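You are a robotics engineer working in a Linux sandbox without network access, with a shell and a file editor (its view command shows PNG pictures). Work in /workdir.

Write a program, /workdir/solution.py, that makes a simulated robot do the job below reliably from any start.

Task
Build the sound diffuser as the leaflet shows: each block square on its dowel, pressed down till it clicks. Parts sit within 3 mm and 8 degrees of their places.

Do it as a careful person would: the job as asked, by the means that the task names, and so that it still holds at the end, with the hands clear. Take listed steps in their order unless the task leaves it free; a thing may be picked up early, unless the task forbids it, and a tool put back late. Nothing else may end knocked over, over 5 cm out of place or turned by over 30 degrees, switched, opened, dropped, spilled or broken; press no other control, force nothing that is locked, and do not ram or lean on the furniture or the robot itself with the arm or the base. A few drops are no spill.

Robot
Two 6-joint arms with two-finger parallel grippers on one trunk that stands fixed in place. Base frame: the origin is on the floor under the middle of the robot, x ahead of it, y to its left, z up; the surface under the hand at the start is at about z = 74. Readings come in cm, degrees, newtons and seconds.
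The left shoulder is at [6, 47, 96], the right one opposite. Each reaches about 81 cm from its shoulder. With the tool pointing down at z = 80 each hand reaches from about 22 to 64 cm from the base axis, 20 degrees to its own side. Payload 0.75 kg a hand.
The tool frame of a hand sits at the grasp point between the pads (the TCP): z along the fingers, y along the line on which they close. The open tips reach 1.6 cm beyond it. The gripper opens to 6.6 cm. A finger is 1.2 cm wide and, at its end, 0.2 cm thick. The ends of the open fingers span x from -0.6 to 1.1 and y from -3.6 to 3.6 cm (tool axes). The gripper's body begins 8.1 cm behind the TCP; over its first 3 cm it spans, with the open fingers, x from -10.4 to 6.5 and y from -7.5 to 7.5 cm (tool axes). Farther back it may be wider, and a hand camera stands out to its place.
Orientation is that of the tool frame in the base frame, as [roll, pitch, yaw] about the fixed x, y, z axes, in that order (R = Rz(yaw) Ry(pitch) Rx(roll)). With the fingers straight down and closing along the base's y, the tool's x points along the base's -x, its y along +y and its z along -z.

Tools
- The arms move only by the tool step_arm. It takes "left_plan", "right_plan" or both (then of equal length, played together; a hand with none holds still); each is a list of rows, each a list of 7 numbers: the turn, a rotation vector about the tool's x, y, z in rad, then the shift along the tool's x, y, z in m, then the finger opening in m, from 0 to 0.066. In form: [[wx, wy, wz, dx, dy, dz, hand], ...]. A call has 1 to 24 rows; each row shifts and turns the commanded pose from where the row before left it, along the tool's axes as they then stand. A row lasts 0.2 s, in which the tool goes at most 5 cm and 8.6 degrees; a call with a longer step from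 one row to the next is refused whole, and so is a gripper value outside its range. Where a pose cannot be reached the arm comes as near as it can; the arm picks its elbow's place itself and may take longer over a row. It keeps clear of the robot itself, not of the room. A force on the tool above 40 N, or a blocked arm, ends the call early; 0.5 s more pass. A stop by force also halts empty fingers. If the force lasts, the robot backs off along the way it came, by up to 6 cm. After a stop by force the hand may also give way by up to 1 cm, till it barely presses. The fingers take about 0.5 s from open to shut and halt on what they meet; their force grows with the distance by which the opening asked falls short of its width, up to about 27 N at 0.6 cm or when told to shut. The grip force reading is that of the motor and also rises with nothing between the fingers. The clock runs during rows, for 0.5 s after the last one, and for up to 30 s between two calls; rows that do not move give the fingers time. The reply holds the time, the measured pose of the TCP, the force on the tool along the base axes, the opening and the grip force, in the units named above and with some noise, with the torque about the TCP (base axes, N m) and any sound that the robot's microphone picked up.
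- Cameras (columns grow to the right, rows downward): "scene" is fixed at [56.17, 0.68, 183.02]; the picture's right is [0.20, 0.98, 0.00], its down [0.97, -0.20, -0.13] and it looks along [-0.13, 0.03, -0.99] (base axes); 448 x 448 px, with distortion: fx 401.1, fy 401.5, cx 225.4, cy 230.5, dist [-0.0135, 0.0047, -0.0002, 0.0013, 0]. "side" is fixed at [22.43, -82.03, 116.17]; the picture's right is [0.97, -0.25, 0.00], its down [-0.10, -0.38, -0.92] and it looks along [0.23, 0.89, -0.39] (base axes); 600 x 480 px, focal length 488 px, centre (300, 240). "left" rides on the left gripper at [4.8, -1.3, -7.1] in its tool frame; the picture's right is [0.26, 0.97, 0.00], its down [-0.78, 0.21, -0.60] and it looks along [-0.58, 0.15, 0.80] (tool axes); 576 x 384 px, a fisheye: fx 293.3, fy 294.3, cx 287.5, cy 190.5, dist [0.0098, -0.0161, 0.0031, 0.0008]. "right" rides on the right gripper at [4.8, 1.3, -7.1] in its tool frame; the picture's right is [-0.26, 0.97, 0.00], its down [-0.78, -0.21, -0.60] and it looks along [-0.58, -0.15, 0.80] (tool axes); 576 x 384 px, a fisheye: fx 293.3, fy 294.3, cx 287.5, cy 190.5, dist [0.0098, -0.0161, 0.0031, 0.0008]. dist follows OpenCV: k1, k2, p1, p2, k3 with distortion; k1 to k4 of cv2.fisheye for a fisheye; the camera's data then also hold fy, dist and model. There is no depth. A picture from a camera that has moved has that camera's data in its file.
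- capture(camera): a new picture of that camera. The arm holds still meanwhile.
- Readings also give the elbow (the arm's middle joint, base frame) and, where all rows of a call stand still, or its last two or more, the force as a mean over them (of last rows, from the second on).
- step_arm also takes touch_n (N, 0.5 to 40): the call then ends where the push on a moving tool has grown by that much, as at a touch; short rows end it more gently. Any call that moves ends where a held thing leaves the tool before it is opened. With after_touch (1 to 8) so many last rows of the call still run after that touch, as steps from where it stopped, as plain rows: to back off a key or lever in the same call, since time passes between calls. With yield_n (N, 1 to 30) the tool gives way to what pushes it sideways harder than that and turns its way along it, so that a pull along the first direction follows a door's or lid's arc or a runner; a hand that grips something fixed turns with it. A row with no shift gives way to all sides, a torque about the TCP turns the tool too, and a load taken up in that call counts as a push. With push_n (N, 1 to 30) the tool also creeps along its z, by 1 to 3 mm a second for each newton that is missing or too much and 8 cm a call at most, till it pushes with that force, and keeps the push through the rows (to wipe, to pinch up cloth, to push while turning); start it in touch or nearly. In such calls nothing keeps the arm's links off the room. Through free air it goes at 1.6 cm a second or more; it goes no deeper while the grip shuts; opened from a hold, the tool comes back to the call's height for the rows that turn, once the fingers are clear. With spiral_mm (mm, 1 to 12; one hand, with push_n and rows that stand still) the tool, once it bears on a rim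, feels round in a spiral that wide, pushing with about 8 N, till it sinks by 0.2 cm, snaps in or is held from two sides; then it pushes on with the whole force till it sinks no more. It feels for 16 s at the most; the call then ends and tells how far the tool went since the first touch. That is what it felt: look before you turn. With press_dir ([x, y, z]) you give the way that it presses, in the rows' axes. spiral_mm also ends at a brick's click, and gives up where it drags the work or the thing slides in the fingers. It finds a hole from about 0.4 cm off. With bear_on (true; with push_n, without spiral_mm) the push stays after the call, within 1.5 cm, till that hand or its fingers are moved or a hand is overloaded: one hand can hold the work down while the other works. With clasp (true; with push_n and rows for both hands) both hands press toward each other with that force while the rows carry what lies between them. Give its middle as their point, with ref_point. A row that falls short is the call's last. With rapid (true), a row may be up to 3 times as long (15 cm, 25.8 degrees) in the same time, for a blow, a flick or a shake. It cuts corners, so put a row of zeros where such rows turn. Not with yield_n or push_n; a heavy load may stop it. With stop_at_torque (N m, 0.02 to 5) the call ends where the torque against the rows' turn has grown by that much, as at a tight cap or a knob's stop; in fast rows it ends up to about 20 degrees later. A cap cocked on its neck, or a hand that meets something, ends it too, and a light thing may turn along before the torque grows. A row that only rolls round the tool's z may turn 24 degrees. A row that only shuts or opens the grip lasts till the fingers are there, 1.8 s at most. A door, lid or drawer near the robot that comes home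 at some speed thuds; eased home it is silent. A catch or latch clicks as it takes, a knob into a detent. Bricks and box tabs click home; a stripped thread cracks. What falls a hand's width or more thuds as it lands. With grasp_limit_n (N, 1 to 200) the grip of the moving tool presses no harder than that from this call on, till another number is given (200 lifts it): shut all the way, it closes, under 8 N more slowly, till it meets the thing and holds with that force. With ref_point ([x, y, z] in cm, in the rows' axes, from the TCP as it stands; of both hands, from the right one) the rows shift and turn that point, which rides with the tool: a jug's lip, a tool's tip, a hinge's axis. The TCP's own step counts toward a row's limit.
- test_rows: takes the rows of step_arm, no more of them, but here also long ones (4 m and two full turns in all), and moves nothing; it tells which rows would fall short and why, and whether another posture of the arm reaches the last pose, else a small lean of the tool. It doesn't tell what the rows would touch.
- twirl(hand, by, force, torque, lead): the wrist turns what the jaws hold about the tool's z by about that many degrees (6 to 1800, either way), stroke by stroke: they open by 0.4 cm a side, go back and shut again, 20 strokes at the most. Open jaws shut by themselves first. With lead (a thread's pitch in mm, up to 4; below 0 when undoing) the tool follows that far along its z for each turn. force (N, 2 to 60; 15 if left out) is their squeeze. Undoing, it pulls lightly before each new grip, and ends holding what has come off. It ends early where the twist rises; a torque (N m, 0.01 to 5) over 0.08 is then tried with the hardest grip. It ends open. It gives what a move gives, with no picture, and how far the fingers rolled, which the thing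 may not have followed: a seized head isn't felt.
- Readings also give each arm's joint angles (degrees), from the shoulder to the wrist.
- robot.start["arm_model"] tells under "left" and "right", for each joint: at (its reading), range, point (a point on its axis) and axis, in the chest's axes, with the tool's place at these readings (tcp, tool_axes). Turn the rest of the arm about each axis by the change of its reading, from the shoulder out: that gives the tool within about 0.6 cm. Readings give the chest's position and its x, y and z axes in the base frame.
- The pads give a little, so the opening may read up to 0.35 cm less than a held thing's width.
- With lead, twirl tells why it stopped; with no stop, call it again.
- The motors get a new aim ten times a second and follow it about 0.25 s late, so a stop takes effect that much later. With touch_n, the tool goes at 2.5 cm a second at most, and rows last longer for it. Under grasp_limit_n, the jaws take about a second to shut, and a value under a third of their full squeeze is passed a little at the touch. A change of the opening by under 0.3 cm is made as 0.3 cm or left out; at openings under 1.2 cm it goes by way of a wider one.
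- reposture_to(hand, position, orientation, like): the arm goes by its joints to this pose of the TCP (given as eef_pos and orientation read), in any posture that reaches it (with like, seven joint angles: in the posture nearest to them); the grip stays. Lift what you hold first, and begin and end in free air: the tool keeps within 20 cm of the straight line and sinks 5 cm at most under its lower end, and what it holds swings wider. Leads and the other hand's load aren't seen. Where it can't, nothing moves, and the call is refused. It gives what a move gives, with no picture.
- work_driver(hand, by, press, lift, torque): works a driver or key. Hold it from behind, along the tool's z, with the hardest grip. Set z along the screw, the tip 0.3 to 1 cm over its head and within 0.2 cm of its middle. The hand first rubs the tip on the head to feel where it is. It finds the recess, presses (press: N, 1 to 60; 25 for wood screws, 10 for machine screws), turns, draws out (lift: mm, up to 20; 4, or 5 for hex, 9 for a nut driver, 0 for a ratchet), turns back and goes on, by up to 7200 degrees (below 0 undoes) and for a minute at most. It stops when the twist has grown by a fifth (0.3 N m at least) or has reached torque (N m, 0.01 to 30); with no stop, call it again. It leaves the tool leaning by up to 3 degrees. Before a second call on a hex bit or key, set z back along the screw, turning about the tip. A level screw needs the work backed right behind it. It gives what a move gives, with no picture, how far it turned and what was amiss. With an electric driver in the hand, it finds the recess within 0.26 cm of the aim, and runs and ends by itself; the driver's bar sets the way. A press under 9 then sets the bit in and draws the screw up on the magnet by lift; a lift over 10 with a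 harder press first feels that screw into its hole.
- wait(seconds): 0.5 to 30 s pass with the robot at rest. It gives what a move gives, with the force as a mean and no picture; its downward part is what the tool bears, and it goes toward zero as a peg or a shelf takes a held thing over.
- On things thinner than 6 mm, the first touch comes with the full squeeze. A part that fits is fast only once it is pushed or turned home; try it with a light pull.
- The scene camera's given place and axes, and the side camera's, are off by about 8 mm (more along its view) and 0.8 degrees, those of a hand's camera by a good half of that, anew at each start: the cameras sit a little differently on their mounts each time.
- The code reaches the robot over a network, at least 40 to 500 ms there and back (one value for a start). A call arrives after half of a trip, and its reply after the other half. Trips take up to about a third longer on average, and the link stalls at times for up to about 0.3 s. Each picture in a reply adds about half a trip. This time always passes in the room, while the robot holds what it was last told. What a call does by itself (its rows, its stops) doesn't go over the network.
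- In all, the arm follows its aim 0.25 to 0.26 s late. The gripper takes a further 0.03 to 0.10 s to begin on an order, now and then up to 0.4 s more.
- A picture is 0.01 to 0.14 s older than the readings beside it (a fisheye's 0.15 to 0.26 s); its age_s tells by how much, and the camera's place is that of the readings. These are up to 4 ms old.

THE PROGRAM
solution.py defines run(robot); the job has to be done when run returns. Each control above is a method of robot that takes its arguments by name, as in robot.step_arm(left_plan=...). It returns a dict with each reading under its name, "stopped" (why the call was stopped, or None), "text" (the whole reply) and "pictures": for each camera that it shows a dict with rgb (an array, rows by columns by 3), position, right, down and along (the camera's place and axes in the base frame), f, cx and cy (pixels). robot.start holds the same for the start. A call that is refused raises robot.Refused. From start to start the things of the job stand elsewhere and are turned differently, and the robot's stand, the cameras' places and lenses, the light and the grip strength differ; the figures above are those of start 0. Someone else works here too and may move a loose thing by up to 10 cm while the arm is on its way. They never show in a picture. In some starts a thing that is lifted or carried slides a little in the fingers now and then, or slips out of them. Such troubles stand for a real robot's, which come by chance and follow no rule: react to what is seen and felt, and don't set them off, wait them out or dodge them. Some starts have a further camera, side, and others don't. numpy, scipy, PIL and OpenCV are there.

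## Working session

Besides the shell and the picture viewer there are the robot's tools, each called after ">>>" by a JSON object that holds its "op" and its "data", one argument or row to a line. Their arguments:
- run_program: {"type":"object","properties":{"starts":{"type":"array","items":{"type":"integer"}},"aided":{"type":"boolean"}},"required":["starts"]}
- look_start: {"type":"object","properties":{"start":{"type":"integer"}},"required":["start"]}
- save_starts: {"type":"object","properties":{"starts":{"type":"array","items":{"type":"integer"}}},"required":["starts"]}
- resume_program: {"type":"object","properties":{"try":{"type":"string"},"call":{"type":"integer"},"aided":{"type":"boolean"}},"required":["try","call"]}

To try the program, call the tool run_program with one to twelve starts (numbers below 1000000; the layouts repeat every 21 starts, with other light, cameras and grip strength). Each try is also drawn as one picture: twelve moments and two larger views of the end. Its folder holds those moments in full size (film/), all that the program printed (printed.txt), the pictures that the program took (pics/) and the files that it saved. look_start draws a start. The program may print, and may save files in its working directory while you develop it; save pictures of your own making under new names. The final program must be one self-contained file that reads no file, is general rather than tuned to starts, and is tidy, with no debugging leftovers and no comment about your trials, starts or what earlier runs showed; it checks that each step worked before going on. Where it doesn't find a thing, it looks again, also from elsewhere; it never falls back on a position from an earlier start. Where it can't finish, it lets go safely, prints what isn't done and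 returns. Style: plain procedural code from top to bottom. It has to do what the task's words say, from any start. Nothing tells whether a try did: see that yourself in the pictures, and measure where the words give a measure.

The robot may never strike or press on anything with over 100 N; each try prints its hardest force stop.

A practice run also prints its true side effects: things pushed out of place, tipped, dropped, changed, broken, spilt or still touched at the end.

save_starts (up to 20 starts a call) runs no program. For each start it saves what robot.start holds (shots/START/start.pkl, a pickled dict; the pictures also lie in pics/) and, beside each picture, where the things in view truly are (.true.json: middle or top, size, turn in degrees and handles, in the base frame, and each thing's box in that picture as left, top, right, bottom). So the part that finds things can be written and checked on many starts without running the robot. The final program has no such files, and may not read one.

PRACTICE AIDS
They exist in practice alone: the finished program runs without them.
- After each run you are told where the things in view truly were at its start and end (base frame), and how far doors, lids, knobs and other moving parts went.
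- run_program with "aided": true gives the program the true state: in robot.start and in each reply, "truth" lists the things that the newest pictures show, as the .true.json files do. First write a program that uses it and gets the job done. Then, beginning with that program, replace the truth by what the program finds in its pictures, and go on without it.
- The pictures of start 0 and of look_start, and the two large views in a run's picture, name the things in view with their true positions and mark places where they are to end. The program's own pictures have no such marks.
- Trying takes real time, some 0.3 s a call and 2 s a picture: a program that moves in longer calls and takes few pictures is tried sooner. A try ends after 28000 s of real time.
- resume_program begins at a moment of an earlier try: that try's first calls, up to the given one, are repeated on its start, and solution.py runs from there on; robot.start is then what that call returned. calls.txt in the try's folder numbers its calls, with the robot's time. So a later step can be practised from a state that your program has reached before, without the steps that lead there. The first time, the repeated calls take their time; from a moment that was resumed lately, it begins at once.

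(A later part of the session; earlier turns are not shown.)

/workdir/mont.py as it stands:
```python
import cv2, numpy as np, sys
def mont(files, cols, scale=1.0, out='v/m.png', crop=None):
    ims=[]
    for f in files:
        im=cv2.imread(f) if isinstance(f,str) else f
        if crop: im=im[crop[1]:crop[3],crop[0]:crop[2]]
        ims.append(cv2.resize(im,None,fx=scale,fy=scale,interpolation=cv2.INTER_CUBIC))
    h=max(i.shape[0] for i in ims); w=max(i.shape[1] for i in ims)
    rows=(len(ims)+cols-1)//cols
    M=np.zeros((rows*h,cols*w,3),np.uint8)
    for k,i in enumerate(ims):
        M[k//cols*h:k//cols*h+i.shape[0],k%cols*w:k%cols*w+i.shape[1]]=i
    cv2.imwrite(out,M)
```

```bash
cd /workdir && cat src/h_plan.py
```

```text
# ---------------------------------------------------------------- planning: obstacles, ways, grips

OPEN, SHUT = 5.6, 2.6
CLUTTER_HEIGHT, PLATFORM = 6.5, (19.0, 83.5)
LEANS = [s * a for a in (0, 12, 24, 35, 45, 55, 65, 77, 90, 115, 130, 145, 180) for s in (1, -1)][1:-1]
QUARTERS = frames(rz(np.arange(4) * np.pi / 2), np.zeros(3))


def heights(world, margin, without=None):
    """The top of the obstacles over each grid cell; they are grown by the margin, loose ones by more."""
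    X, Y = np.moveaxis((GRID - world["leaflet"]["foot"][:2, 3]) @ world["leaflet"]["foot"][:2, :2], -1, 0)
    beside = abs(Y) - LEAFLET_HALF[1]
    clutter = np.uint8((world["ground"] <= 0) & (GRID[..., 0] > 30) & ((X < -3) | (beside > 3)))
    clutter = cv2.morphologyEx(clutter, cv2.MORPH_OPEN, np.ones((5, 5)))
    clutter = cv2.dilate(clutter, np.ones((2 * int(margin / GRID_STEP) + 3,) * 2))
    H = np.where(GRID[..., 0] < PLATFORM[0] + margin, PLATFORM[1], TABLE + CLUTTER_HEIGHT * clutter)
    sheet = np.clip((X + margin + 0.8) / np.tan(LEAFLET_LEAN), 0, 2 * LEAFLET_HALF[2] * np.cos(LEAFLET_LEAN) + 1)
    H = np.maximum(H, TABLE + sheet * (beside < margin + 0.8))
    H[GRID[..., 0] > world["leaflet"]["foot"][0, 3] + 18 - margin] = 200
    boxes = [(t, margin + (0 if t["cell"] or t is world["board"] else 0.35)) for t in world["things"]
             if t["T"] is not None and t["state"] != "held" and t is not without]
    if world["board"]["T"] is not None:
        half = np.array([DOWEL_RADIUS, DOWEL_RADIUS, DOWEL_HEIGHT])
        boxes += [({"T": world["board"]["T"] @ frame(None, dowel_foot(c)), "half": half}, margin + 0.1) for c in CELLS]
    for box, grown in boxes:
        H = np.maximum(H, cv2.fillConvexPoly(np.zeros(H.shape), footprint(box, grown), corners(box)[:, 2].max()))
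    return H.astype(np.float32)


def clearances(maps, T, points):
    """For each map of heights and tool pose, how far the lowest of the tool's points is above it."""
    T, points = T.astype(np.float32), points.astype(np.float32)
    P = T[..., :3, :3] @ points.T + T[..., :3, 3:]
    i, j = (np.clip(((P[..., k, :] - np.float32(GRID[0, 0, k])) / GRID_STEP + 0.5).astype(np.int32), 0, GRID.shape[k] - 1)
            for k in (0, 1))
    height = P[..., 2, :] - np.float32(0.6) * (points[:, 2] < -6)
    return [(height - H[i, j]).min(-1) for H in maps]


def carried_points(arm):
    points = hand_points(max(arm["opening"], arm["width"]))
    return np.r_[points, outline(dict(arm["held"], T=arm["held"]["hold"]))] if arm["held"] else points


def raised(T, height):
    return frames(T[..., :3, :3], T[..., :3, 3] + np.asarray(height)[..., None] * EZ)


def other_arm(world, arm):
    return world["arms"][1 - HANDS.index(arm["name"])]


def travel(world, arm, T, rest=1):
    """Take the tool to the true pose T by the shortest way that stays well above everything."""
    rng, here, goal = world["rng"], true_pose(arm), joints_for(arm, T)
    maps, points = [heights(world, 0.1), heights(world, 2.2)], carried_points(arm)
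    base, tool = mounts(arm, arm["flaws"])
    error = joint_error(arm, (arm["q"] + goal) / 2, arm["flaws"])
    other = links(other_arm(world, arm), other_arm(world, arm)["q"])
    other = np.array([other[1], other[2][:3, 3] - 8 * other[2][:3, 2]])
    share = np.linspace(0, 1, 10)[1:, None]
    tries = np.c_[rng.uniform(0, 14, (60, 2)), rng.normal(size=(60, 6)) * 0.06 - np.outer(rng.uniform(0, 0.25, 60), np.eye(6)[1])]
    tries[0] = 0
    for k in range(8):
        first, last = joints_for(arm, raised(here, tries[:, 0]), arm["q"]), joints_for(arm, raised(T, tries[:, 1]), goal)
        ways = np.stack(np.broadcast_arrays(arm["q"], first, (first + last) / 2 + tries[:, 2:], last, goal), 1)
        q = (ways[:, :-1, None] * (1 - share) + ways[:, 1:, None] * share).reshape(len(ways), -1, 6)
        drift = np.linspace(1, 0, q.shape[1])[:, None] * (joint_error(arm, arm["q"], arm["flaws"]) - error) \
            + np.linspace(0, 1, q.shape[1])[:, None] * (joint_error(arm, goal, arm["flaws"]) - error)
        poses = base @ forward(arm, q + error + drift) @ tool
        tight, wide = clearances(maps, poses, points)
        steps = np.linalg.norm(np.diff(poses[..., :3, 3], axis=1), axis=-1) + 8 * np.abs(np.diff(q, axis=1)).max(-1)
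        body = poses[..., :3, 3] - 10 * poses[..., :3, 2]
        apart = np.linalg.norm(body[..., None, :] - other, axis=-1).min(-1)
        fault = np.maximum(-tight, 0).max(1) + np.maximum(min(0, room(arm, ways[0, ::4]).min()) - room(arm, q) - 1, 0).max(1) \
            + np.maximum(min(22, apart[0, 0] - 1) - apart, 0).max(1)
        risk = (np.clip(2 - wide[:, 1:], 0, 4) * steps).sum(1)
        order = np.argsort(steps.sum(1) + 2 * risk + 300 * np.minimum(fault, 0.2) + 20 * fault)
        if k >= 2 and fault[order[0]] == 0:
            break
        tries = np.r_[tries[order[:4]], np.repeat(tries[order[:4]], 12, 0)
                      + rng.normal(size=(48, 8)) * np.r_[2.5, 2.5, np.full(6, 0.05 if fault[order[0]] == 0 else 0.15)]]
        tries[:, :2] = tries[:, :2].clip(0, 22)
    say('      travel', arm['name'], T[:3, 3], 'k', k, 'len %.0f risk %.1f fault %.2f' % (steps[order[0]].sum(), risk[order[0]], fault[order[0]]), 'goal', goal / RAD)  #dbg
    if fault[order[0]] > 0.25:
        raise Setback("no free way for the %s arm" % arm["name"])
    follow(arm, paced(arm, ways[order[0]], 3.0), rest)


def pose_costs(world, arm, T, maps, lift, leeway=0.0, opening=OPEN):
    """How awkward each tool pose is; infinite if it or the way up from it is blocked or out of reach."""
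    cost, tilt = np.full(T.shape[:-2], np.inf), np.arccos(np.clip(-T[..., 2, 2], -1, 1)) / RAD
    wrist = T[..., :3, 3] - arm["hand"] * T[..., :3, 2] - arm["shoulder"]
    near = (tilt < 66 + 8 * leeway) & (np.linalg.norm(wrist, axis=-1) < arm["upper"] + arm["fore"] + 2) \
        & (np.hypot(wrist[..., 0], wrist[..., 1]) > 24)
    U = T[near]
    q = joints_for(arm, np.stack([U, raised(U, np.full(len(U), lift))]), np.array([0.6, 0.6, 1.3, 0, 1, 0]))
    spare = np.where(abs(q[0] - q[1]).max(-1) < 35 * RAD, room(arm, q).min(0), -99) + 3 * leeway
    tight, roomy = clearances(maps, U[spare > 0], hand_points(opening))
    value = np.where(spare > 0, 0.6 * (tilt[near] / 45) ** 3 + 1.5 * np.clip(1 - spare / 10, 0, 1) ** 2, np.inf)
    value[spare > 0] += np.where(tight > 0.3 - 0.25 * leeway, 1.5 * (roomy < 0.2), np.inf)
    cost[near] = value
    return cost


def grips_for(kind):
    """Tool frames in a block's frame, each in four quarter turns, and how much each grip is disliked."""
    places = sorted({max(LENGTH[kind] / 2 - depth, 0) for depth in (1.05, 2.2, 9)})
    pairs = [(a, p) for a in LEANS for p in places if abs(a) <= 90 or p == 0]
    lean, place = np.array(pairs + [(a, 1.3 - LENGTH[kind] / 2) for a in LEANS if abs(a) >= 90 and LENGTH[kind] > SIDE]).T
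    grips = pointing(place[:, None, None] * EZ, np.arange(4) * np.pi / 2, lean[:, None] * RAD) @ frame(None, -PAD)
    return grips, 0.012 * abs(place) * LENGTH[kind]


def askew_grips(block):
    """Tool frames whose fingers meet a block askew, which will do to haul it nearer, and their dislike."""
    R, half, poses, dislike = block["T"][:3, :3], block["half"], [], []
    up = abs(R[2]).argmax()
    place, flip, lean, cant, skew = (a.ravel() for a in np.meshgrid(
        [-1, 0, 1], [0, np.pi], np.arange(-54, 55, 13.5) * RAD, np.arange(-27, 28, 9) * RAD, np.arange(-22, 23, 11) * RAD))
    for across in np.nonzero((np.arange(3) != up) & (half < SIDE / 2 + 0.1))[0]:
        along, z = 3 - up - across, R[:, up] * np.sign(R[2, up])
        spot = np.c_[place * (half[along] - 1.5), 0 * place, max(half[up] - 2, 0) + 0.8 * abs(cant)]
        turn = rz(skew + np.pi / 2) @ ry(cant) @ rz(-np.pi / 2)
        face = frame(np.c_[R[:, along], np.cross(z, R[:, along]), z], block["T"][:3, 3])
        poses.append(face @ frames(turn, spot) @ pointing(np.zeros(3), flip, lean) @ frame(None, -PAD - 0.4 * EZ))
        dislike.append(np.where(np.hypot(cant, skew) < 30 * RAD, 25 * (cant ** 2 + skew ** 2) + 0.3 * abs(place), np.inf))
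    return np.concatenate(poses), np.concatenate(dislike)


def free_spots(world, H, radius):
    room_round = cv2.distanceTransform(np.uint8((H < TABLE + 0.1) & (world["ground"] > 0)), cv2.DIST_L2, 5) * GRID_STEP
    usable = (room_round > radius + 1.2) & (abs(GRID[..., 0] - 46) < 15) & (abs(GRID[..., 1]) < 42)
    spots, worth = GRID[::4, ::4][usable[::4, ::4]], np.minimum(room_round[::4, ::4][usable[::4, ::4]] - radius, 5)
    chosen = []
    for k in np.argsort(-worth + 0.05 * abs(spots[:, 1]) + world["rng"].uniform(0, 1.5, len(spots))):
        if len(chosen) < 22 and all(np.hypot(*(spots[k] - spot)) > 6.5 for spot in chosen):
            chosen.append(spots[k])
    return chosen


def neighbours(world, cell):
    """The seated blocks round a cell: the step to each (along the board's x and y) and its length."""
    return [((cell[0] - t["cell"][0], cell[1] - t["cell"][1]), LENGTH[t["kind"]]) for t in on_board(world)[1:]
            if max(abs(cell[0] - t["cell"][0]), abs(cell[1] - t["cell"][1])) == 1]


def entry_height(world, cell):
    return max([DOWEL_HEIGHT] + [length for _, length in neighbours(world, cell)]) + 1.2


def station_costs(world, arm, cell, stations, grips, maps, leeway, opening=OPEN):
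    """Costs of the grips (in four quarter turns) at the cell's seat, which is the first station, and at the others."""
    T = stations[:, None, None] @ grips
    seat = pose_costs(world, arm, T[:1], maps, entry_height(world, cell) + 0.5, leeway)
    camera_up = np.clip(T[:1, ..., 2, 0], 0, 1)
    return np.r_[2 * seat + 1.5 * camera_up, pose_costs(world, arm, T[1:], maps, 4.5, leeway, opening)]


def make_plan(world, cell, leeway=0.0):
    """Stations for the cell's block (its seat and places on the table for gripping it anew), and the cost of
    the rest of the job from each station and from each grip of each arm."""
    kind = PLAN[cell[0]][cell[1]]
    maps, (grips, dislike) = [heights(world, 0.15), heights(world, 1.0)], grips_for(kind)
    stations = [seat_pose(world["board"], cell)]
    for posture, yaws, radius in (("stands", 3, SIDE / np.sqrt(2)), ("lies", 12, np.hypot(SIDE, LENGTH[kind]) / 2)):
        stations += [frame(rz(np.pi / 6 * k + start), np.r_[spot, 0]) @ resting(kind, posture)
                     for spot in free_spots(world, maps[0], radius) for start in [world["rng"].uniform(0, 1)] for k in range(yaws)]
    stations = np.array(stations)
    cost = np.stack([station_costs(world, arm, cell, stations, grips, maps, leeway).min(-1) for arm in world["arms"]], 1)
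    value = np.r_[0, np.full(len(stations) - 1, np.inf)]
    for _ in range(4):
        onward = (cost + value[:, None, None]).min(0) + dislike
        value[1:] = 4 + (cost[1:] + onward).min((1, 2))
    return {"stations": stations, "value": value, "onward": onward, "grips": grips, "maps": maps}


def choose_grip(world, plan, block, leeway):
    """The cheapest way to take a block: its cost, the arm and the grip."""
    maps = [heights(world, 0.15, block), heights(world, 1.0, block)]
    cost = np.array([pose_costs(world, arm, block["T"] @ plan["grips"], maps, 4.5, leeway, OPEN - 0.7 * leeway)
                     for arm in world["arms"]]) + plan["onward"][..., None]
    hand, grip, turn = np.unravel_index(cost.argmin(), cost.shape)
    return cost.min(), world["arms"][hand], plan["grips"][grip, turn]


def choose_askew_grip(world, block):
    maps, (poses, dislike) = [heights(world, 0.15, block), heights(world, 1.0, block)], askew_grips(block)
    cost = np.array([pose_costs(world, arm, poses, maps, 4.5, 0.7, WIDE_OPEN) + dislike for arm in world["arms"]])
    hand, k = np.unravel_index(cost.argmin(), cost.shape)
    return cost.min(), world["arms"][hand], inv(block["T"]) @ poses[k]


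def choose_station(world, arm, cell, may_seat=True):
    """Where the held block goes next: its pose there, and whether that is its seat."""
    block = arm["held"]
    for leeway in (0.0, 1.0):
        plan = make_plan(world, cell, leeway)
        grips, opening = (QUARTERS @ inv(block["hold"]))[None], WIDE_OPEN if block["askew"] else OPEN
        cost = station_costs(world, arm, cell, plan["stations"], grips, plan["maps"], leeway + 0.6, opening)[:, 0]
        cost += np.minimum(plan["value"], 50)[:, None]
        if block["askew"]:
            cost[(plan["stations"][:, None] @ QUARTERS)[..., 2, :3] @ block["T"][2, :3] < 0.7] = np.inf
        if block["askew"] or not may_seat:
            cost[0] = np.inf
        station, turn = np.unravel_index(cost.argmin(), cost.shape)
        say('    station', station, plan['stations'][station][:3, 3], 'cost %.1f' % cost.min(), 'seat', cost[0])  #dbg
        if cost.min() < 50 or leeway and np.isfinite(cost.min()):
            return plan["stations"][station] @ QUARTERS[turn], station == 0
    raise Setback("no place for the held block")


def choose_viewpoint(world, points, normals):
    """The arm and tool pose from which the camera sees most of these points, each from the side of its normal."""
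    rng, best = world["rng"], (0.0, None, None)
    maps, bodies = [heights(world, 2.2)], known(world) + scenery(world)
    for arm in world["arms"]:
        aim = rng.integers(len(points), size=1500)
        p = points[aim] + rng.normal(size=(1500, 3)) * [9, 9, 0] + 7 * normals[aim] * [1, 1, 0]
        p[:, 2] = rng.uniform(TABLE + 8, TABLE + 22, 1500)
        outward = np.arctan2(*(p - arm["shoulder"]).T[1::-1])
        T = pointing(p, outward + rng.normal(size=1500) * 0.8, rng.uniform(0, 0.9, 1500), rng.uniform(-np.pi, np.pi, 1500))
        T = T[(room(arm, joints_for(arm, T, arm["q"])) > 6) & (clearances(maps, T, hand_points(WIDE_OPEN))[0] > 2.5)
              & (p[:, 0] > 24)]
        cams = T @ arm["mount"]
        way = cams[:, None, :3, 3] - points
        pic = world["robot"].start["pictures"][arm["name"]]
        mask = cv2.dilate(finger_mask(pic, arm["mount"], max(arm["width"], OPEN)), np.ones((51, 51)))
        worth = in_sight({"mask": mask}, project(pic, -way @ cams[:, :3, :3]), 35) \
            * np.clip(30 * (way * normals).sum(-1) / (way ** 2).sum(-1) - 0.25, 0, 1)
        for k in np.argsort(-worth.sum(1))[:25]:
            eye = cams[k, :3, 3]
            free = cast(eye, unit(points - eye), bodies)[0] > np.linalg.norm(way[k], axis=1) - 0.3
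            score = (worth[k] * free).sum() * (1 if arm is world.get("busy") else 0.8)
            if score > best[0]:
                best = (score, arm, T[k])
    if best[1] is None:
        raise Setback("no place to look from")
    return best[1:]
```

```bash
cd /workdir && cat src/i_job.py; cat dbg.py build.py
```

```text
# ---------------------------------------------------------------- looking round

def park_pose(world, arm):
    """A place beside the work at which the arm hides least of the table from the scene camera."""
    side, pic = np.sign(arm["shoulder"][1]), world["robot"].start["pictures"]["scene"]
    table = np.stack(np.meshgrid(np.arange(28, 70, 3), np.arange(-36, 48, 3), [TABLE]), -1).reshape(-1, 3)
    poses = [pointing([x, y * side, 105], heading * side * RAD) for x, y, heading in ((26, 50, 0), (19, 27, -57), (16, 68, 64))]
    hidden = []
    for T in poses:
        view = {"pic": pic, "rig": world["scene"]["T"], "mount": np.eye(4), "mask": np.zeros(pic["rgb"].shape[:2], np.uint8)}
        for hull in arm_hulls(arm, inverse(arm, T)):
            hide(view, hull, 3)
        hidden.append(1 - in_sight(view, pixels(view, table)).mean() + 0.03 * len(hidden))
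    return poses[np.argmin(hidden)]


def park(world):
    if world["busy"]:
        travel(world, world["busy"], world["busy"]["park"], 0)
        world["busy"] = None


def employ(world, arm):
    """Only one arm at a time is over the table."""
    if world["busy"] is not arm:
        park(world)
    world["busy"] = arm


def swing(arm, T):
    """A move high over the near part of the table, where nothing stands that tall."""
    follow(arm, paced(arm, [arm["q"], joints_for(arm, T)], 4.0), 1)


def first_survey(world):
    """Find the things, and each arm's and camera's errors, from the scene camera and a tour of each hand."""
    robot, views = world["robot"], []
    for arm in world["arms"]:
        arm["park"] = park_pose(world, arm)
        swing(arm, arm["park"])
    look(world, world["scene"])
    for arm in world["arms"]:
        side, shots = np.sign(arm["shoulder"][1]), []
        for x, y, heading in ((38, 38, -60), (44, 20, -70), (36, 6, -10), (35, 20, 35)):
            swing(arm, pointing([x, y * side, TABLE + 20], heading * side * RAD))
            shots.append((robot.capture(camera=arm["name"])["pictures"][arm["name"]], arm["q"], arm["sense"]))
        arm["mount"] = find_mount([shot[0] for shot in shots], arm["nominal_mount"], WIDE_OPEN)
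        for pic, arm["q"], arm["sense"] in shots:
            arm["way"] = 1.0
            views.append(digest(world, arm, pic)["view"])
        swing(arm, arm["park"])
    world["leaflet"] = find_leaflet(views + [look(world, world["scene"])["view"]])


def look_at(world, points, normals):
    arm, T = choose_viewpoint(world, np.array(points), np.array(normals))
    employ(world, arm)
    travel(world, arm, T)
    return look(world, arm)


def lost(world):
    return [thing for thing in world["things"] if thing["state"] == "lost"]


def seek(world):
    """Look for the lost things: with the scene camera, then with the hands, first where they were last."""
    say('  SEEK', [t['kind'] for t in lost(world)])  #dbg
    park(world)
    look(world, world["scene"])
    table = np.stack(np.meshgrid(np.arange(28, 76, 4), np.arange(-44, 58, 4), [TABLE + 2]), -1).reshape(-1, 3)
    for k in range(8):
        if not lost(world) or not len(table):
            break
        last = [thing["T"][:3, 3] for thing in lost(world) if thing["T"] is not None]
        points = table[np.linalg.norm(table - last[k % len(last)], axis=1) < 13] if last and k < 3 else []
        points = points if len(points) else table
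        view = look_at(world, points, np.tile(EZ, (len(points), 1)))["view"]
        table = table[~in_sight(view, pixels(view, table), 30) | (np.linalg.norm(table - eye_of(view), axis=1) > 38)]
    for thing in lost(world):
        thing["sought"] = True


def make_sure_of_board(world):
    """The bare cell tells which way round the board lies."""
    board = world["board"]
    for _ in range(4):
        if board["state"] == "lost":
            raise Setback("the board is not found")
        if len(on_board(world)) > 1 or board["bare"][0] - board["bare"][1:].max() > 3:
            return
        look_at(world, [apply(board["T"], dowel_foot((r, c)) + EZ) for r in (1, 2) for c in (1, 2)], [EZ] * 4)


def make_sure_of_holes(world, kind):
    """Look at the ends of the loose blocks of a kind till it is clear where their holes are."""
    for _ in range(5):
        unsure = [t for t in known(world) if t["kind"] == kind and not t["cell"] and t["hole"] < 0.9]
        if not unsure:
            return
        faces = [end_face(block, end) for block in unsure for end in (-1, 1)]
        faces = [face for face in faces if face[2, 2] > -0.5]
        say('  holes', [(t['T'][:3, 3], t['hole']) for t in unsure])  #dbg
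        look_at(world, [face[:3, 3] for face in faces], [face[:3, 2] for face in faces])


# ---------------------------------------------------------------- taking, turning and seating blocks

def drawn_back(T, block):
    """The tool pose T, drawn up between its open fingers till their tips clear the block."""
    way = unit(EZ - T[2, 1] * T[:3, 1])
    return shifted(T, way * (max((corners(block) @ way).max() - T[:3, 3] @ way + 1.7, 0) + 1.5))


def pick(world, arm, block, grip, opening, askew=False):
    employ(world, arm)
    arm["opening"], planned = opening, block["T"]
    travel(world, arm, drawn_back(block["T"] @ grip, block))
    for _ in range(3):
        stir(world, [block], on_level(0.25, 4))
        result = look(world, arm)
        moved = gap(planned, block["T"])
        if block["state"] != "loose" or np.linalg.norm(moved[:3]) > 2.5 or np.linalg.norm(moved[3:]) > 0.4:
            raise Setback("the %s block is not as it was" % block["kind"])
        miss = gap(true_pose(arm), drawn_back(block["T"] @ grip, block))
        say('    hover miss', deg(miss), 'moved', deg(moved), block['number'] in result['right'])  #dbg
        if np.linalg.norm(miss[:2]) < 0.5 and np.linalg.norm(miss[3:]) < 4 * RAD:
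            break
        glide(arm, drawn_back(block["T"] @ grip, block), 1.0, 1)
    glide(arm, block["T"] @ grip, 1.0)
    if gap(true_pose(arm), block["T"] @ grip)[2] < -0.7:
        raise Setback("the fingers met something")
    say('    grip miss', deg(gap(true_pose(arm), block['T'] @ grip)), arm['force'])  #dbg
    set_fingers(arm, SHUT)
    send(arm, [arm["aim"]])
    if not SIDE - 0.55 < arm["width"] < SIDE + (1.8 if askew else 0.35):
        raise Setback("the fingers did not close on the block")
    block.update(state="held", hold=inv(true_pose(arm)) @ block["T"], seen=True, askew=askew)
    arm["held"] = block
    glide(arm, raised(true_pose(arm), 3.0), 1.0, 1)
    look_with_block(world, arm)


def look_with_block(world, arm):
    before = arm["held"]["hold"]  #dbg
    result = look(world, arm)
    say('    hold change', deg(gap(before, arm['held']['hold'])), arm['held']['seen'], result['view']['held'][:3], 'width', arm['width'])  #dbg
    if arm["width"] < SIDE - 0.7:
        raise Setback("the block has slipped out")
    return result


def held_pose(arm):
    return true_pose(arm) @ arm["held"]["hold"]


def bring(arm, T, pace=0.7, rest=0, learn=True):
    glide(arm, T @ inv(arm["held"]["hold"]), pace, rest, learn)


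def let_go(arm):
    block, arm["held"] = arm["held"], None
    set_fingers(arm, WIDE_OPEN if block["askew"] else OPEN)
    glide(arm, drawn_back(true_pose(arm), block), 1.0, 1, False)


def set_down(world, arm, T):
    block = arm["held"]
    travel(world, arm, raised(T, 2.0) @ inv(block["hold"]))
    look_with_block(world, arm)
    if clearances([heights(world, 0.2)], T, outline(dict(block, T=np.eye(4))))[0] < -0.7:
        raise Setback("the place is not free any more")
    bring(arm, raised(T, 0.5))
    bring(arm, raised(T, -0.05), 0.4, 0, False)
    say('    set down miss', deg(gap(held_pose(arm), T)), arm['force'])  #dbg
    put(world, block, shifted(T, (held_pose(arm) - T)[:3, 3] * [1, 1, 0]), on_level(0.8, 15) if block["askew"] else on_level(0.3, 4))
    let_go(arm)
    look(world, arm)


def foot_miss(arm, seat):
    """From the seat to where the held block's lower end is."""
    foot = -EZ * arm["held"]["half"][2]
    return apply(held_pose(arm), foot) - apply(seat, foot)


def line_up(world, arm, cell, yaw, offset):
    """Hold the block at an offset from its seat, as exactly as the camera and the joints allow."""
    for looks in range(4):
        for _ in range(3):
            seat = seat_pose(world["board"], cell, yaw)
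            miss = foot_miss(arm, seat) - offset
            if np.linalg.norm(miss[:2]) < 0.07 and abs(miss[2]) < 0.25 and np.linalg.norm(gap(held_pose(arm), seat)[3:]) < 1.0 * RAD:
                break
            bring(arm, shifted(seat, offset), 0.7, 1)
        look_with_block(world, arm)
        if world["board"]["state"] == "lost" or np.linalg.norm(seat_pose(world["board"], cell)[:3, 3] - seat[:3, 3]) > 2:
            raise Setback("the board has moved")
        seen = foot_miss(arm, seat_pose(world["board"], cell, yaw)) - offset
        say('    line up', offset, 'read', miss * 10, 'seen', seen * 10, 'turn', deg(gap(held_pose(arm), seat))[3:], arm['force'])  #dbg
        if np.linalg.norm(seen[:2]) < 0.09 + 0.02 * looks and seen[2] > -0.35:
            return


def lower_onto_dowel(world, arm, cell, yaw):
    """Take the block down past each neighbour's top and onto the dowel; tells whether it went."""
    sides = [(step, length) for step, length in neighbours(world, cell) if 0 in step]
    for level in sorted({length for _, length in sides} | {DOWEL_HEIGHT}, reverse=True):
        away = -sum(np.r_[step, 0] for step, length in sides if length == level) * np.ones(3)
        for attempt in range(4):
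            aside = world["board"]["T"][:3, :3] @ (0.08 * away + (attempt > 1) * world["rng"].normal(size=3) * [0.07, 0.07, 0])
            line_up(world, arm, cell, yaw, aside + EZ * (level + 0.5))
            seat = seat_pose(world["board"], cell, yaw)
            bring(arm, shifted(seat, aside + EZ * (level - 0.7)), 0.4, 0, False)
            say('    level', level, 'foot', foot_miss(arm, seat) * 10, arm['force'])  #dbg
            if foot_miss(arm, seat)[2] < level - 0.35:
                break
            bring(arm, shifted(seat, aside + EZ * (level + 0.6)), 0.7, 1, False)
        else:
            return False
    return True


def press(arm, forces):
    """Press straight down, harder and harder, till there is a click."""
    for newtons in forces:
        if arm["clicks"]:
            break
        bear_down(arm, newtons)
        say('    press', newtons, 'z %.2f' % true_pose(arm)[2, 3], arm['force'], arm['clicks'])  #dbg
    ease_off(arm)


def seat_block(world, arm, cell, T):
    block, board = arm["held"], world["board"]
    yaw = np.round(rotvec(board["T"][:3, :3].T @ T[:3, :3])[2] / (np.pi / 2)) * np.pi / 2
    entry = entry_height(world, cell)
    travel(world, arm, raised(T, entry) @ inv(block["hold"]))
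    look_with_block(world, arm)
    if board["state"] == "lost" or np.linalg.norm(seat_pose(board, cell)[:3, 3] - T[:3, 3]) > 2:
        raise Setback("the board has moved")
    bring(arm, raised(seat_pose(board, cell, yaw), entry - 0.5), 0.7, 1)
    arm["clicks"] = 0
    if not lower_onto_dowel(world, arm, cell, yaw):
        raise Setback("the block does not go onto its dowel")
    bring(arm, raised(seat_pose(board, cell, yaw), -0.1), 0.4, 0, False)
    press(arm, (8, 14, 20))
    if not arm["clicks"]:
        send(arm, [arm["aim"]])
        look_with_block(world, arm)
        say('    no click', foot_miss(arm, seat_pose(board, cell, yaw)) * 10)  #dbg
        if foot_miss(arm, seat_pose(board, cell, yaw))[2] > 0.9:
            raise Setback("the block does not go onto its dowel")
    put_on_board(world, block, cell, seat_pose(board, cell, yaw))
    block["home"] = arm["clicks"] > 0
    let_go(arm)
    stir(world, on_board(world), on_level(0.1, 0.7))
    look(world, arm)


def press_home(world, block):
    """Press a block that is on its dowel down with the shut fingertips."""
    top = apply(block["T"], EZ * block["half"][2])
    heading, tilt, roll = np.meshgrid(np.arange(24) * np.pi / 12, np.arange(0, 56, 9) * RAD, [0, np.pi])
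    T = pointing(top, heading.ravel(), tilt.ravel(), roll.ravel())
    tips = np.array([[FINGER[0][0, 0], 0, TIP[2]], [FINGER[0][1, 0], 0, TIP[2]]])
    T[:, :3, 3] -= T[:, :3, :3] @ tips.mean(0) - np.outer(abs(T[:, 2, 0]) * (tips[0, 0] - tips[1, 0]) / 2, EZ)
    maps = [heights(world, 0.15, block), heights(world, 1.0, block)]
    cost = np.array([pose_costs(world, arm, T, maps, 2.0, 0.5, 0.0) + 0.2 * (arm is not world["busy"]) for arm in world["arms"]])
    if not np.isfinite(cost.min()):
        raise Setback("no way to press the block")
    hand, k = np.unravel_index(cost.argmin(), cost.shape)
    arm, touch = world["arms"][hand], inv(block["T"]) @ T[k]
    employ(world, arm)
    arm["opening"] = OPEN
    travel(world, arm, raised(T[k], 2.2))
    look(world, arm)
    if block["state"] != "seated":
        raise Setback("the board has moved")
    set_fingers(arm, 0.0)
    glide(arm, raised(block["T"] @ touch, 1.2), 0.7)
    glide(arm, raised(block["T"] @ touch, -0.1), 0.4, 0, False)
    arm["clicks"], block["pressed"] = 0, block["pressed"] + 1
    try:
        press(arm, (12, 20, 26, 31, 35))
    finally:
        block["home"] = arm["clicks"] > 0
    glide(arm, raised(true_pose(arm), 2.5), 1.0, 0, False)
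    set_fingers(arm, OPEN)


# ---------------------------------------------------------------- the job

def next_cell(world):
    """The leaflet's order, lowest blocks first; among equals the cell that is hardest to reach."""
    taken = [thing["cell"] for thing in world["things"]]
    return min((cell for cell in CELLS if cell not in taken), default=None, key=lambda cell: (
        LENGTH[PLAN[cell[0]][cell[1]]],
        -min(np.linalg.norm(seat_pose(world["board"], cell)[:3, 3] - arm["shoulder"]) for arm in world["arms"])))


def fetch(world, cell):
    """Take up the block that gets to this cell most easily."""
    kind = PLAN[cell[0]][cell[1]]
    make_sure_of_holes(world, kind)
    blocks = [t for t in known(world) if t["kind"] == kind and not t["cell"] and t["hole"] >= 0.5]
    for leeway in (0.0, 1.0) if blocks else ():
        plan = make_plan(world, cell, leeway)
        (cost, arm, grip), block = min(((choose_grip(world, plan, b, leeway), b) for b in blocks), key=lambda e: e[0][0])
        say('  FETCH', cell, kind, block['T'][:3, 3], block['T'][:3, 2], 'cost %.1f' % cost, arm['name'], 'grip', grip[:3, 3], grip[:3, 2], grip[:3, 0], 'clock', DBG.get('clock'))  #dbg
        if np.isfinite(cost):
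            return pick(world, arm, block, grip, OPEN - 0.7 * leeway)
    for block in [t for t in known(world) if t["kind"] == kind and not t["cell"]]:
        cost, arm, grip = choose_askew_grip(world, block)
        say('  HAUL', block['T'][:3, 3], block['T'][:3, 2], 'cost %.1f' % cost, arm['name'], 'grip', grip[:3, 3], grip[:3, 2], grip[:3, 1])  #dbg
        if np.isfinite(cost):
            return pick(world, arm, block, grip, WIDE_OPEN, True)
    for thing in lost(world):
        thing["sought"] = False
    raise Setback("no %s block can be taken" % kind)


def next_step(world):
    """Do the next piece of the job; tells whether any was left."""
    arm = world["busy"]
    if arm and arm["held"] and world["board"]["state"] != "lost":
        cell = next_cell(world)
        T, is_seat = choose_station(world, arm, cell)
        if is_seat:
            seat_block(world, arm, cell, T)
        else:
            set_down(world, arm, T)
        return True
    look(world, world["scene"])
    if any(not thing["sought"] for thing in lost(world)) or world["board"]["state"] == "lost":
        seek(world)
    make_sure_of_board(world)
    unclicked = [block for block in on_board(world)[1:] if not block["home"] and block["pressed"] < 2]
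    if unclicked:
        press_home(world, unclicked[0])
    elif next_cell(world) is None:
        return False
    elif not (arm and arm["held"]):
        fetch(world, next_cell(world))
    return True


def recover(world):
    """After a setback: note a lost block, free the fingers and draw the hand up."""
    arm = world["busy"]
    if arm is None:
        return
    if not arm["in_step"]:
        get_in_step(arm)
    if arm["held"] and arm["width"] < SIDE - 0.7:
        arm["held"].update(state="lost", T=frame(None, np.r_[true_pose(arm)[:2, 3], TABLE + 2]), hole=0.0, sought=False)
        arm["held"] = None
    if not arm["held"]:
        set_fingers(arm, OPEN)
    maps, here = [heights(world, 1.0)], true_pose(arm)
    lifts = np.arange(0.0, 13.0)
    poses = raised(here, lifts)
    usable = room(arm, joints_for(arm, poses, arm["q"])) > -3
    clear = clearances(maps, poses, carried_points(arm))[0] > 1.5
    lift = lifts[usable & clear][0] if (usable & clear).any() else lifts[usable].max(initial=0)
    if lift:
        glide(arm, raised(here, lift), 1.0, 0, False)


def put_away(world):
    arm = world["busy"]
    if arm and arm["held"]:
        set_down(world, arm, choose_station(world, arm, next_cell(world), False)[0])
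    park(world)
    return True


def attempt(step, world):
    """A step's result; None after a setback, from which the arm then recovers."""
    for action in (step, recover, recover):
        try:
            result = action(world)
            return result if action is step else None
        except (Setback, world["robot"].Refused) as trouble:
            say('SETBACK', trouble, DBG.get('clock'))  #dbg
            DBG['setbacks'] = DBG.get('setbacks', 0) + 1  #dbg
    return None


def blocks_home(world):
    return [thing["cell"] for thing in world["things"] if thing["home"]]


def run(robot):
    world = make_world(robot)
    DBG['world'] = world  #dbg
    first_survey(world)
    fruitless = 0
    while fruitless < 20:
        before = len(blocks_home(world))
        if attempt(next_step, world) is False:
            break
        fruitless = 0 if len(blocks_home(world)) > before else fruitless + 1
    for _ in range(3):
        if attempt(put_away, world):
            break
    look(world, world["scene"])  #dbg
    for cell in CELLS:
        if cell not in blocks_home(world):
            print("not done: the %s block in row %d, column %d" % (PLAN[cell[0]][cell[1]], cell[0] + 1, cell[1] + 1))
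    print("home", len(blocks_home(world)), "setbacks", DBG.get('setbacks'), "clock", DBG["clock"], "looks", DBG.get("n"))  #dbg
import pickle, time, os
np.set_printoptions(precision=2,suppress=True,linewidth=250,legacy='1.25')
DBG={'out':None,'log':[],'t0':time.time(),'n':0}
def say(*a):
    if DBG['out'] is None: DBG['out']=open('out.txt','w')
    print(' '.join(str(x) for x in a).replace('array',''),file=DBG['out']);DBG['out'].flush()
def dump(**k):
    with open('log.pkl','ab') as f: pickle.dump(k,f)
def deg(g): return np.r_[g[:3]*10,g[3:]/RAD].round(1)
def report(world,source,result):
    view=result['view'];n=DBG['n'];DBG['n']+=1;s=1.5
    im=cv2.resize(view['pic']['rgb'][...,::-1],None,fx=s,fy=s,interpolation=cv2.INTER_CUBIC)
    for k in cv2.findContours(view['mask'],cv2.RETR_LIST,cv2.CHAIN_APPROX_NONE)[0]: cv2.polylines(im,[np.int32((k+.5)*s)],True,(255,120,0),1)
    for e,col in ((view.get('edges'),(0,255,0)),(view.get('held',[None]*4)[3],(255,255,0))):
        if e:
            for uv,g,ok in zip(*e): cv2.circle(im,tuple(np.int32(((uv+.5)*s-.5)*16)),18,col if ok else (0,0,255),-1,cv2.LINE_AA,4)
    cv2.putText(im,str(n),(5,20),0,.7,(255,255,255),2);cv2.imwrite('k%03d.jpg'%n,im,[1,85])
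    t=view.get('tally');msg=''
    if t: msg='sup %d/%d'%(t[1][:,1].sum(),t[1][:,0].sum())
    say('      [%d] %s known %d right %d vague %s wrong %s %s'%(n,source['name'],len(known(world)),len(result['right']),result['vague'],result['wrong'],msg))
    cp=lambda d:{k:v for k,v in d.items() if k!='robot'}
    dump(what='look',n=n,source=source['name'],rig=view['rig'],mount=view['mount'],truth=DBG.get('truth'),things=[cp(t) for t in world['things']],arm=cp(source),leaflet=world['leaflet'])
def snapshot(world,source=None,pic=None,what='before'):
    import zlib
    w={k:v for k,v in world.items() if k not in('robot','ground','arms','busy')}
    w['arms']=[{k:v for k,v in a.items() if k!='robot'} for a in world['arms']]
    w['ground']=zlib.compress(np.int8(world['ground']*30).tobytes(),1);w['busy']=world['busy'] and world['busy']['name']
    dump(what=what,n=DBG['n'],world=w,source=source and source['name'],pic=pic and {k:v for k,v in pic.items() if k!='rgb'},clock=DBG.get('clock'))
import sys,glob
args=sys.argv[1:];final='--final' in args
text=''.join(open(f).read() for f in sorted(glob.glob('/workdir/src/*.py')))
if final: text=''.join(l for l in text.splitlines(True) if not l.rstrip().endswith('#dbg'))
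else: text+='\n\n'+open('/workdir/dbg.py').read()
for f in args:
    if not f.startswith('--'): text+='\n\n'+open(f).read()
open('/workdir/solution.py','w').write(text)
compile(text,'solution.py','exec')
```

```bash
cd /workdir && cat dev.py && cat t23.py && cat ev.py && cat t25.py && ls runs | tail -30 && df -h . | tail -1
```

```text
import pickle, json, glob, numpy as np, cv2
from mont import mont
def load_src(G):
    G.setdefault('DBG',{});G.setdefault('say',lambda *a:None);G.setdefault('report',lambda *a:None);G.setdefault('snapshot',lambda *a,**k:None);G.setdefault('dump',lambda **k:None);G.setdefault('deg',lambda g:np.r_[g[:3]*10,np.degrees(g[3:])].round(1))
    for f in sorted(glob.glob('/workdir/src/*.py')):
        exec(compile(open(f).read(),f,'exec'),G)
def shot(i):
    s=pickle.load(open('/workdir/shots/%d/start.pkl'%i,'rb'))
    T={}
    for c in s['pictures']:
        for t in json.load(open('/workdir/shots/%d/pics/000_%s.true.json'%(i,c)))['things']:
            T[(t['name'],tuple(t['centre']))]=t
    return s,list(T.values())
def truth_pose(t):
    from scipy.spatial.transform import Rotation as R
    T=np.eye(4);T[:3,3]=t['centre']
    if t['tilt']>45:
        T[:3,:3]=R.from_euler('ZY',[t['yaw'],t['tilt']],degrees=True).as_matrix()
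    else:
        T[:3,:3]=R.from_euler('z',t['yaw'],degrees=True).as_matrix()
    return T
np.set_printoptions(precision=2,suppress=True,linewidth=160)
def draw(view,scale=2,G=None):
    im=cv2.resize(view['pic']['rgb'][...,::-1],None,fx=scale,fy=scale,interpolation=cv2.INTER_CUBIC)
    c,_=cv2.findContours(view['mask'],cv2.RETR_LIST,cv2.CHAIN_APPROX_NONE)
    for k in c: cv2.polylines(im,[np.int32((k+.5)*scale)],True,(255,120,0),1)
    if 'edges' in view:
        for uv,g,ok in zip(*view['edges']):
            cv2.circle(im,tuple(np.int32(((uv+.5)*scale-.5)*16)),16,(0,255,0) if ok else (0,0,255),-1,cv2.LINE_AA,4)
    return im
KC=np.array([[60,60,60],[0,140,200],[200,255,255],[0,60,255],[200,200,0],[200,0,160]])
def kinds_img(view): return (view['kinds']@KC).astype(np.uint8)
def truth_bodies(T,G):
    B=[]
    for t in T:
        k=t['name'].split()[0]
        if k=='diffuser':
            R=G['rz'](np.radians(t['yaw']+90.));B.insert(0,G['make_board'](G['frame'](R,np.array(t['centre'])+R@[-1.2,0,0])))
        else:
            P=truth_pose(t)
            if k=='cream' and abs(P[2,3]-75.2)<.11: P[2,3]=75.25
            B.append(G['make_block'](k,P))
    return B
def read_log(folder):
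    L=[]
    with open(folder+'/log.pkl','rb') as f:
        while True:
            try: L.append(pickle.load(f))
            except EOFError: return L
def all_truth(L):
    T={}
    for l in L:
        for t in (l.get('truth') or l.get('start',{}).get('truth',[])): T[(t['name'],tuple(np.round(np.array(t['centre'])/2)))]=t
    return list(T.values())
def run_pics(folder): return sorted([f for f in glob.glob(folder+'/pics/*.png') if '/000_' not in f],key=lambda f:int(f.split('/')[-1].split('_')[0]))
def load_pic(f):
    p=json.load(open(f[:-4]+'.json'));p['rgb']=cv2.imread(f)[...,::-1].copy();return p
class Fake:
    def __init__(s,folder): s.start={'pictures':{c:load_pic(folder+'/pics/000_%s.png'%c) for c in('scene','left','right')}}
def restore(folder,n,L=None):
    "world, source, pic as they were before look n"
    import zlib,copy
    e=copy.deepcopy([l for l in (L or read_log(folder)) if l['what']=='before' and l['n']==n][0]);w=e['world']
    w['ground']=np.frombuffer(zlib.decompress(w['ground']),np.int8).reshape(328,608)/30.;w['robot']=Fake(folder)
    by={a['name']:a for a in w['arms']};w['busy']=by.get(w['busy']);by['scene']=w['scene']
    return w,by[e['source']],dict(e['pic'],rgb=cv2.imread(run_pics(folder)[n])[...,::-1].copy())
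# planner-only simulation on all layouts
from dev import *
import sys,time
load_src(globals())
def layout(i):
    if i<20: return shot(i)
    L=read_log('runs/011_start41');return [l for l in L if 'start' in l][0]['start'],all_truth(L)
class R: pass
for i in map(int,sys.argv[1:]):
    s,T=layout(i);r=R();r.start=s;w=make_world(r);B=truth_bodies(T,globals());t0=time.time()
    if len(B)!=16: print('only',len(B))
    for b in B:
        c=[t for t in w['things'] if t['kind']==b['kind'] and t['state']=='lost']
        if c: put(w,c[0],b['T'],0);c[0]['hole']=2
    for a in w['arms']: a['park']=pointing([26,50*np.sign(a['shoulder'][1]),105])
    pic=s['pictures']['scene'];v=make_view(pic,w['scene']['T'],np.eye(4),table_tone(pic,w['scene']['T']));w['leaflet']=find_leaflet([v])
    w['ground'][:]=-3;w['ground'][(GRID[...,0]>26)&(GRID[...,1]>-42)&(GRID[...,1]<52)]=3
    for b in B: cv2.fillConvexPoly(w['ground'],footprint(b,2.5),3)
    msg='';steps=0
    while next_cell(w) and steps<60:
        steps+=1;cell=next_cell(w);kind=PLAN[cell[0]][cell[1]];blocks=[t for t in known(w) if t['kind']==kind and not t['cell']];askew=False
        if not blocks: msg+=' NOBLOCK';break
        for lee in (0.,1.):
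            plan=make_plan(w,cell,lee)
            (cost,arm,grip),b=min(((choose_grip(w,plan,b,lee),b) for b in blocks),key=lambda e:e[0][0])
            if np.isfinite(cost): break
        else:
            for b in blocks:
                cost,arm,grip=choose_askew_grip(w,b);askew=True
                if np.isfinite(cost): break
            else: msg+=' STUCK %s %s onward %.1f'%(cell,[(b['T'][:3,3],b['T'][:3,2]) for b in blocks],plan['onward'].min());break
            msg+=' <haul %s %.1f cant %.0f>'%(b['T'][:2,3],cost,np.degrees(np.arcsin((b['T']@grip)[2,1])))
        b.update(state='held',hold=inv(grip),askew=askew);arm['held']=b
        try: T_,seat=choose_station(w,arm,cell)
        except Setback: msg+=' NOPLACE';break
        arm['held']=None
        if seat: put_on_board(w,b,cell,T_);msg+=' %s%s%.0f'%(kind[0],'!'*int(lee),np.degrees(np.arccos(-(T_@grip)[2,2])))
        else: put(w,b,T_,0);msg+=' .'+'!'*int(lee)
    print(i,'leaflet',w['leaflet']['foot'][:2,3],'steps',steps,'%.0fs'%(time.time()-t0),msg,flush=True)
from dev import *
import sys,os,re,collections
load_src(globals())
for F in sys.argv[1:]:
    out=open(F+'/out.txt').read() if os.path.exists(F+'/out.txt') else ''
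    pr=open(F+'/printed.txt').read().strip().split('\n') if os.path.exists(F+'/printed.txt') else ['']
    msg=''
    if os.path.exists(F+'/log.pkl'):
        L=[l for l in read_log(F) if l['what']=='look' and l['truth']]
        if L:
            B=truth_bodies(L[-1]['truth'],globals());n=0;worst=np.zeros(3)
            if B and B[0]['kind']=='board':
                for c in CELLS:
                    S=seat_pose(B[0],c)
                    for b in B[1:]:
                        d=b['T'][:3,3]-S[:3,3]
                        if b['kind']==PLAN[c[0]][c[1]] and np.linalg.norm(d)<1.6:
                            n+=1;worst=np.maximum(worst,[np.hypot(*d[:2])*10,abs(d[2])*10,abs(wrap(np.arctan2(b['T'][1,0],b['T'][0,0])-np.arctan2(S[1,0],S[0,0]),np.pi/2))/RAD])
                B0=truth_bodies(L[0]['truth'],globals())
                msg='true %d worst %s board moved %s'%(n,worst.round(1),deg(gap(B0[0]['T'],B[0]['T']))[[0,1,5]])
    sb=collections.Counter(re.sub(r' [\d.]+$','',l[8:])[:60] for l in out.split('\n') if l.startswith('SETBACK'))
    print(F[5:],'|',pr[-1][:100],'|',msg,'| slips',out.count('left the tool'),'hauls',out.count('HAUL'),'seeks',out.count('SEEK'),'noclick',out.count('no click'))
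    if sb: print('      ',dict(sb))
# perception error of held block vs board at line-ups, grouped per insertion
from dev import *
import sys,re
load_src(globals())
allr=[]
for F in sys.argv[1:]:
    L=[l for l in read_log(F) if l['what']=='look'];out=open(F+'/out.txt').read()
    res={};n=None
    for line in out.split('\n'):
        m=re.match(r'\s+\[(\d+)\]',line)
        if m: n=int(m.group(1))
        m=re.match(r'\s+level 1.3 foot \[(.*?)\]',line)
        if m: res[n]=float(m.group(1).split()[2])<9.5
    groups=[];last=-9
    for l in L:
        a=l['arm']
        if not a.get('held') or l['n'] not in res or not l['truth']: continue
        H=l['rig']@a['held']['hold'];B=l['things'][0]['T']
        tb=[t for t in l['truth'] if 'board' in t['name']];th=[t for t in l['truth'] if t['name'].startswith(a['held']['kind'])]
        if not(tb and th): continue
        tb=truth_bodies(tb,globals())[0]['T'];rel=(H-B)[:3,3];t=min(th,key=lambda t:np.linalg.norm(t['centre']-tb[:3,3]-rel))
        dy=wrap(np.arctan2(B[1,0],B[0,0])-np.arctan2(tb[1,0],tb[0,0]))
        e=(rel-(t['centre']-tb[:3,3]))*10
        y=l['rig'][:3,1];ax=np.array([np.cross(y,-EZ),y,EZ])
        row=np.r_[ax@e,res[l['n']],np.degrees(np.arcsin(l['rig'][2,0])),a['held']['half'][2]*2]
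        key=(a['name'],a['held']['number'])
        if not groups or groups[-1][0]!=key: groups.append((key,[],l['n']))
        groups[-1][1].append(row);allr.append(row)
    print(F[9:],' '.join('%s%s@%d[%.1f %.1f|%d]%s'%(k[0][0].upper(),'cotb'[int(r[0][5]/2.5)-1],n,*np.mean(r,0)[:2],r[0][4],''.join('+' if x[3] else '-' for x in r)) for k,r,n in groups))
A=np.array(allr);print('mean',A.mean(0),'std',A.std(0),len(A))
006_start2
007_start2
008_start2
009_start2
010_start2
011_start21
011_start24
011_start25
011_start26
011_start29
011_start31
011_start34
011_start36
011_start41
012_start21
013_start100
013_start101
013_start102
013_start103
013_start104
013_start105
013_start106
013_start107
013_start108
013_start109
014_start102
014_start105
015_start102
015_start105
015_start107
/dev/vda        252G  3.6G   78G   5% /
```

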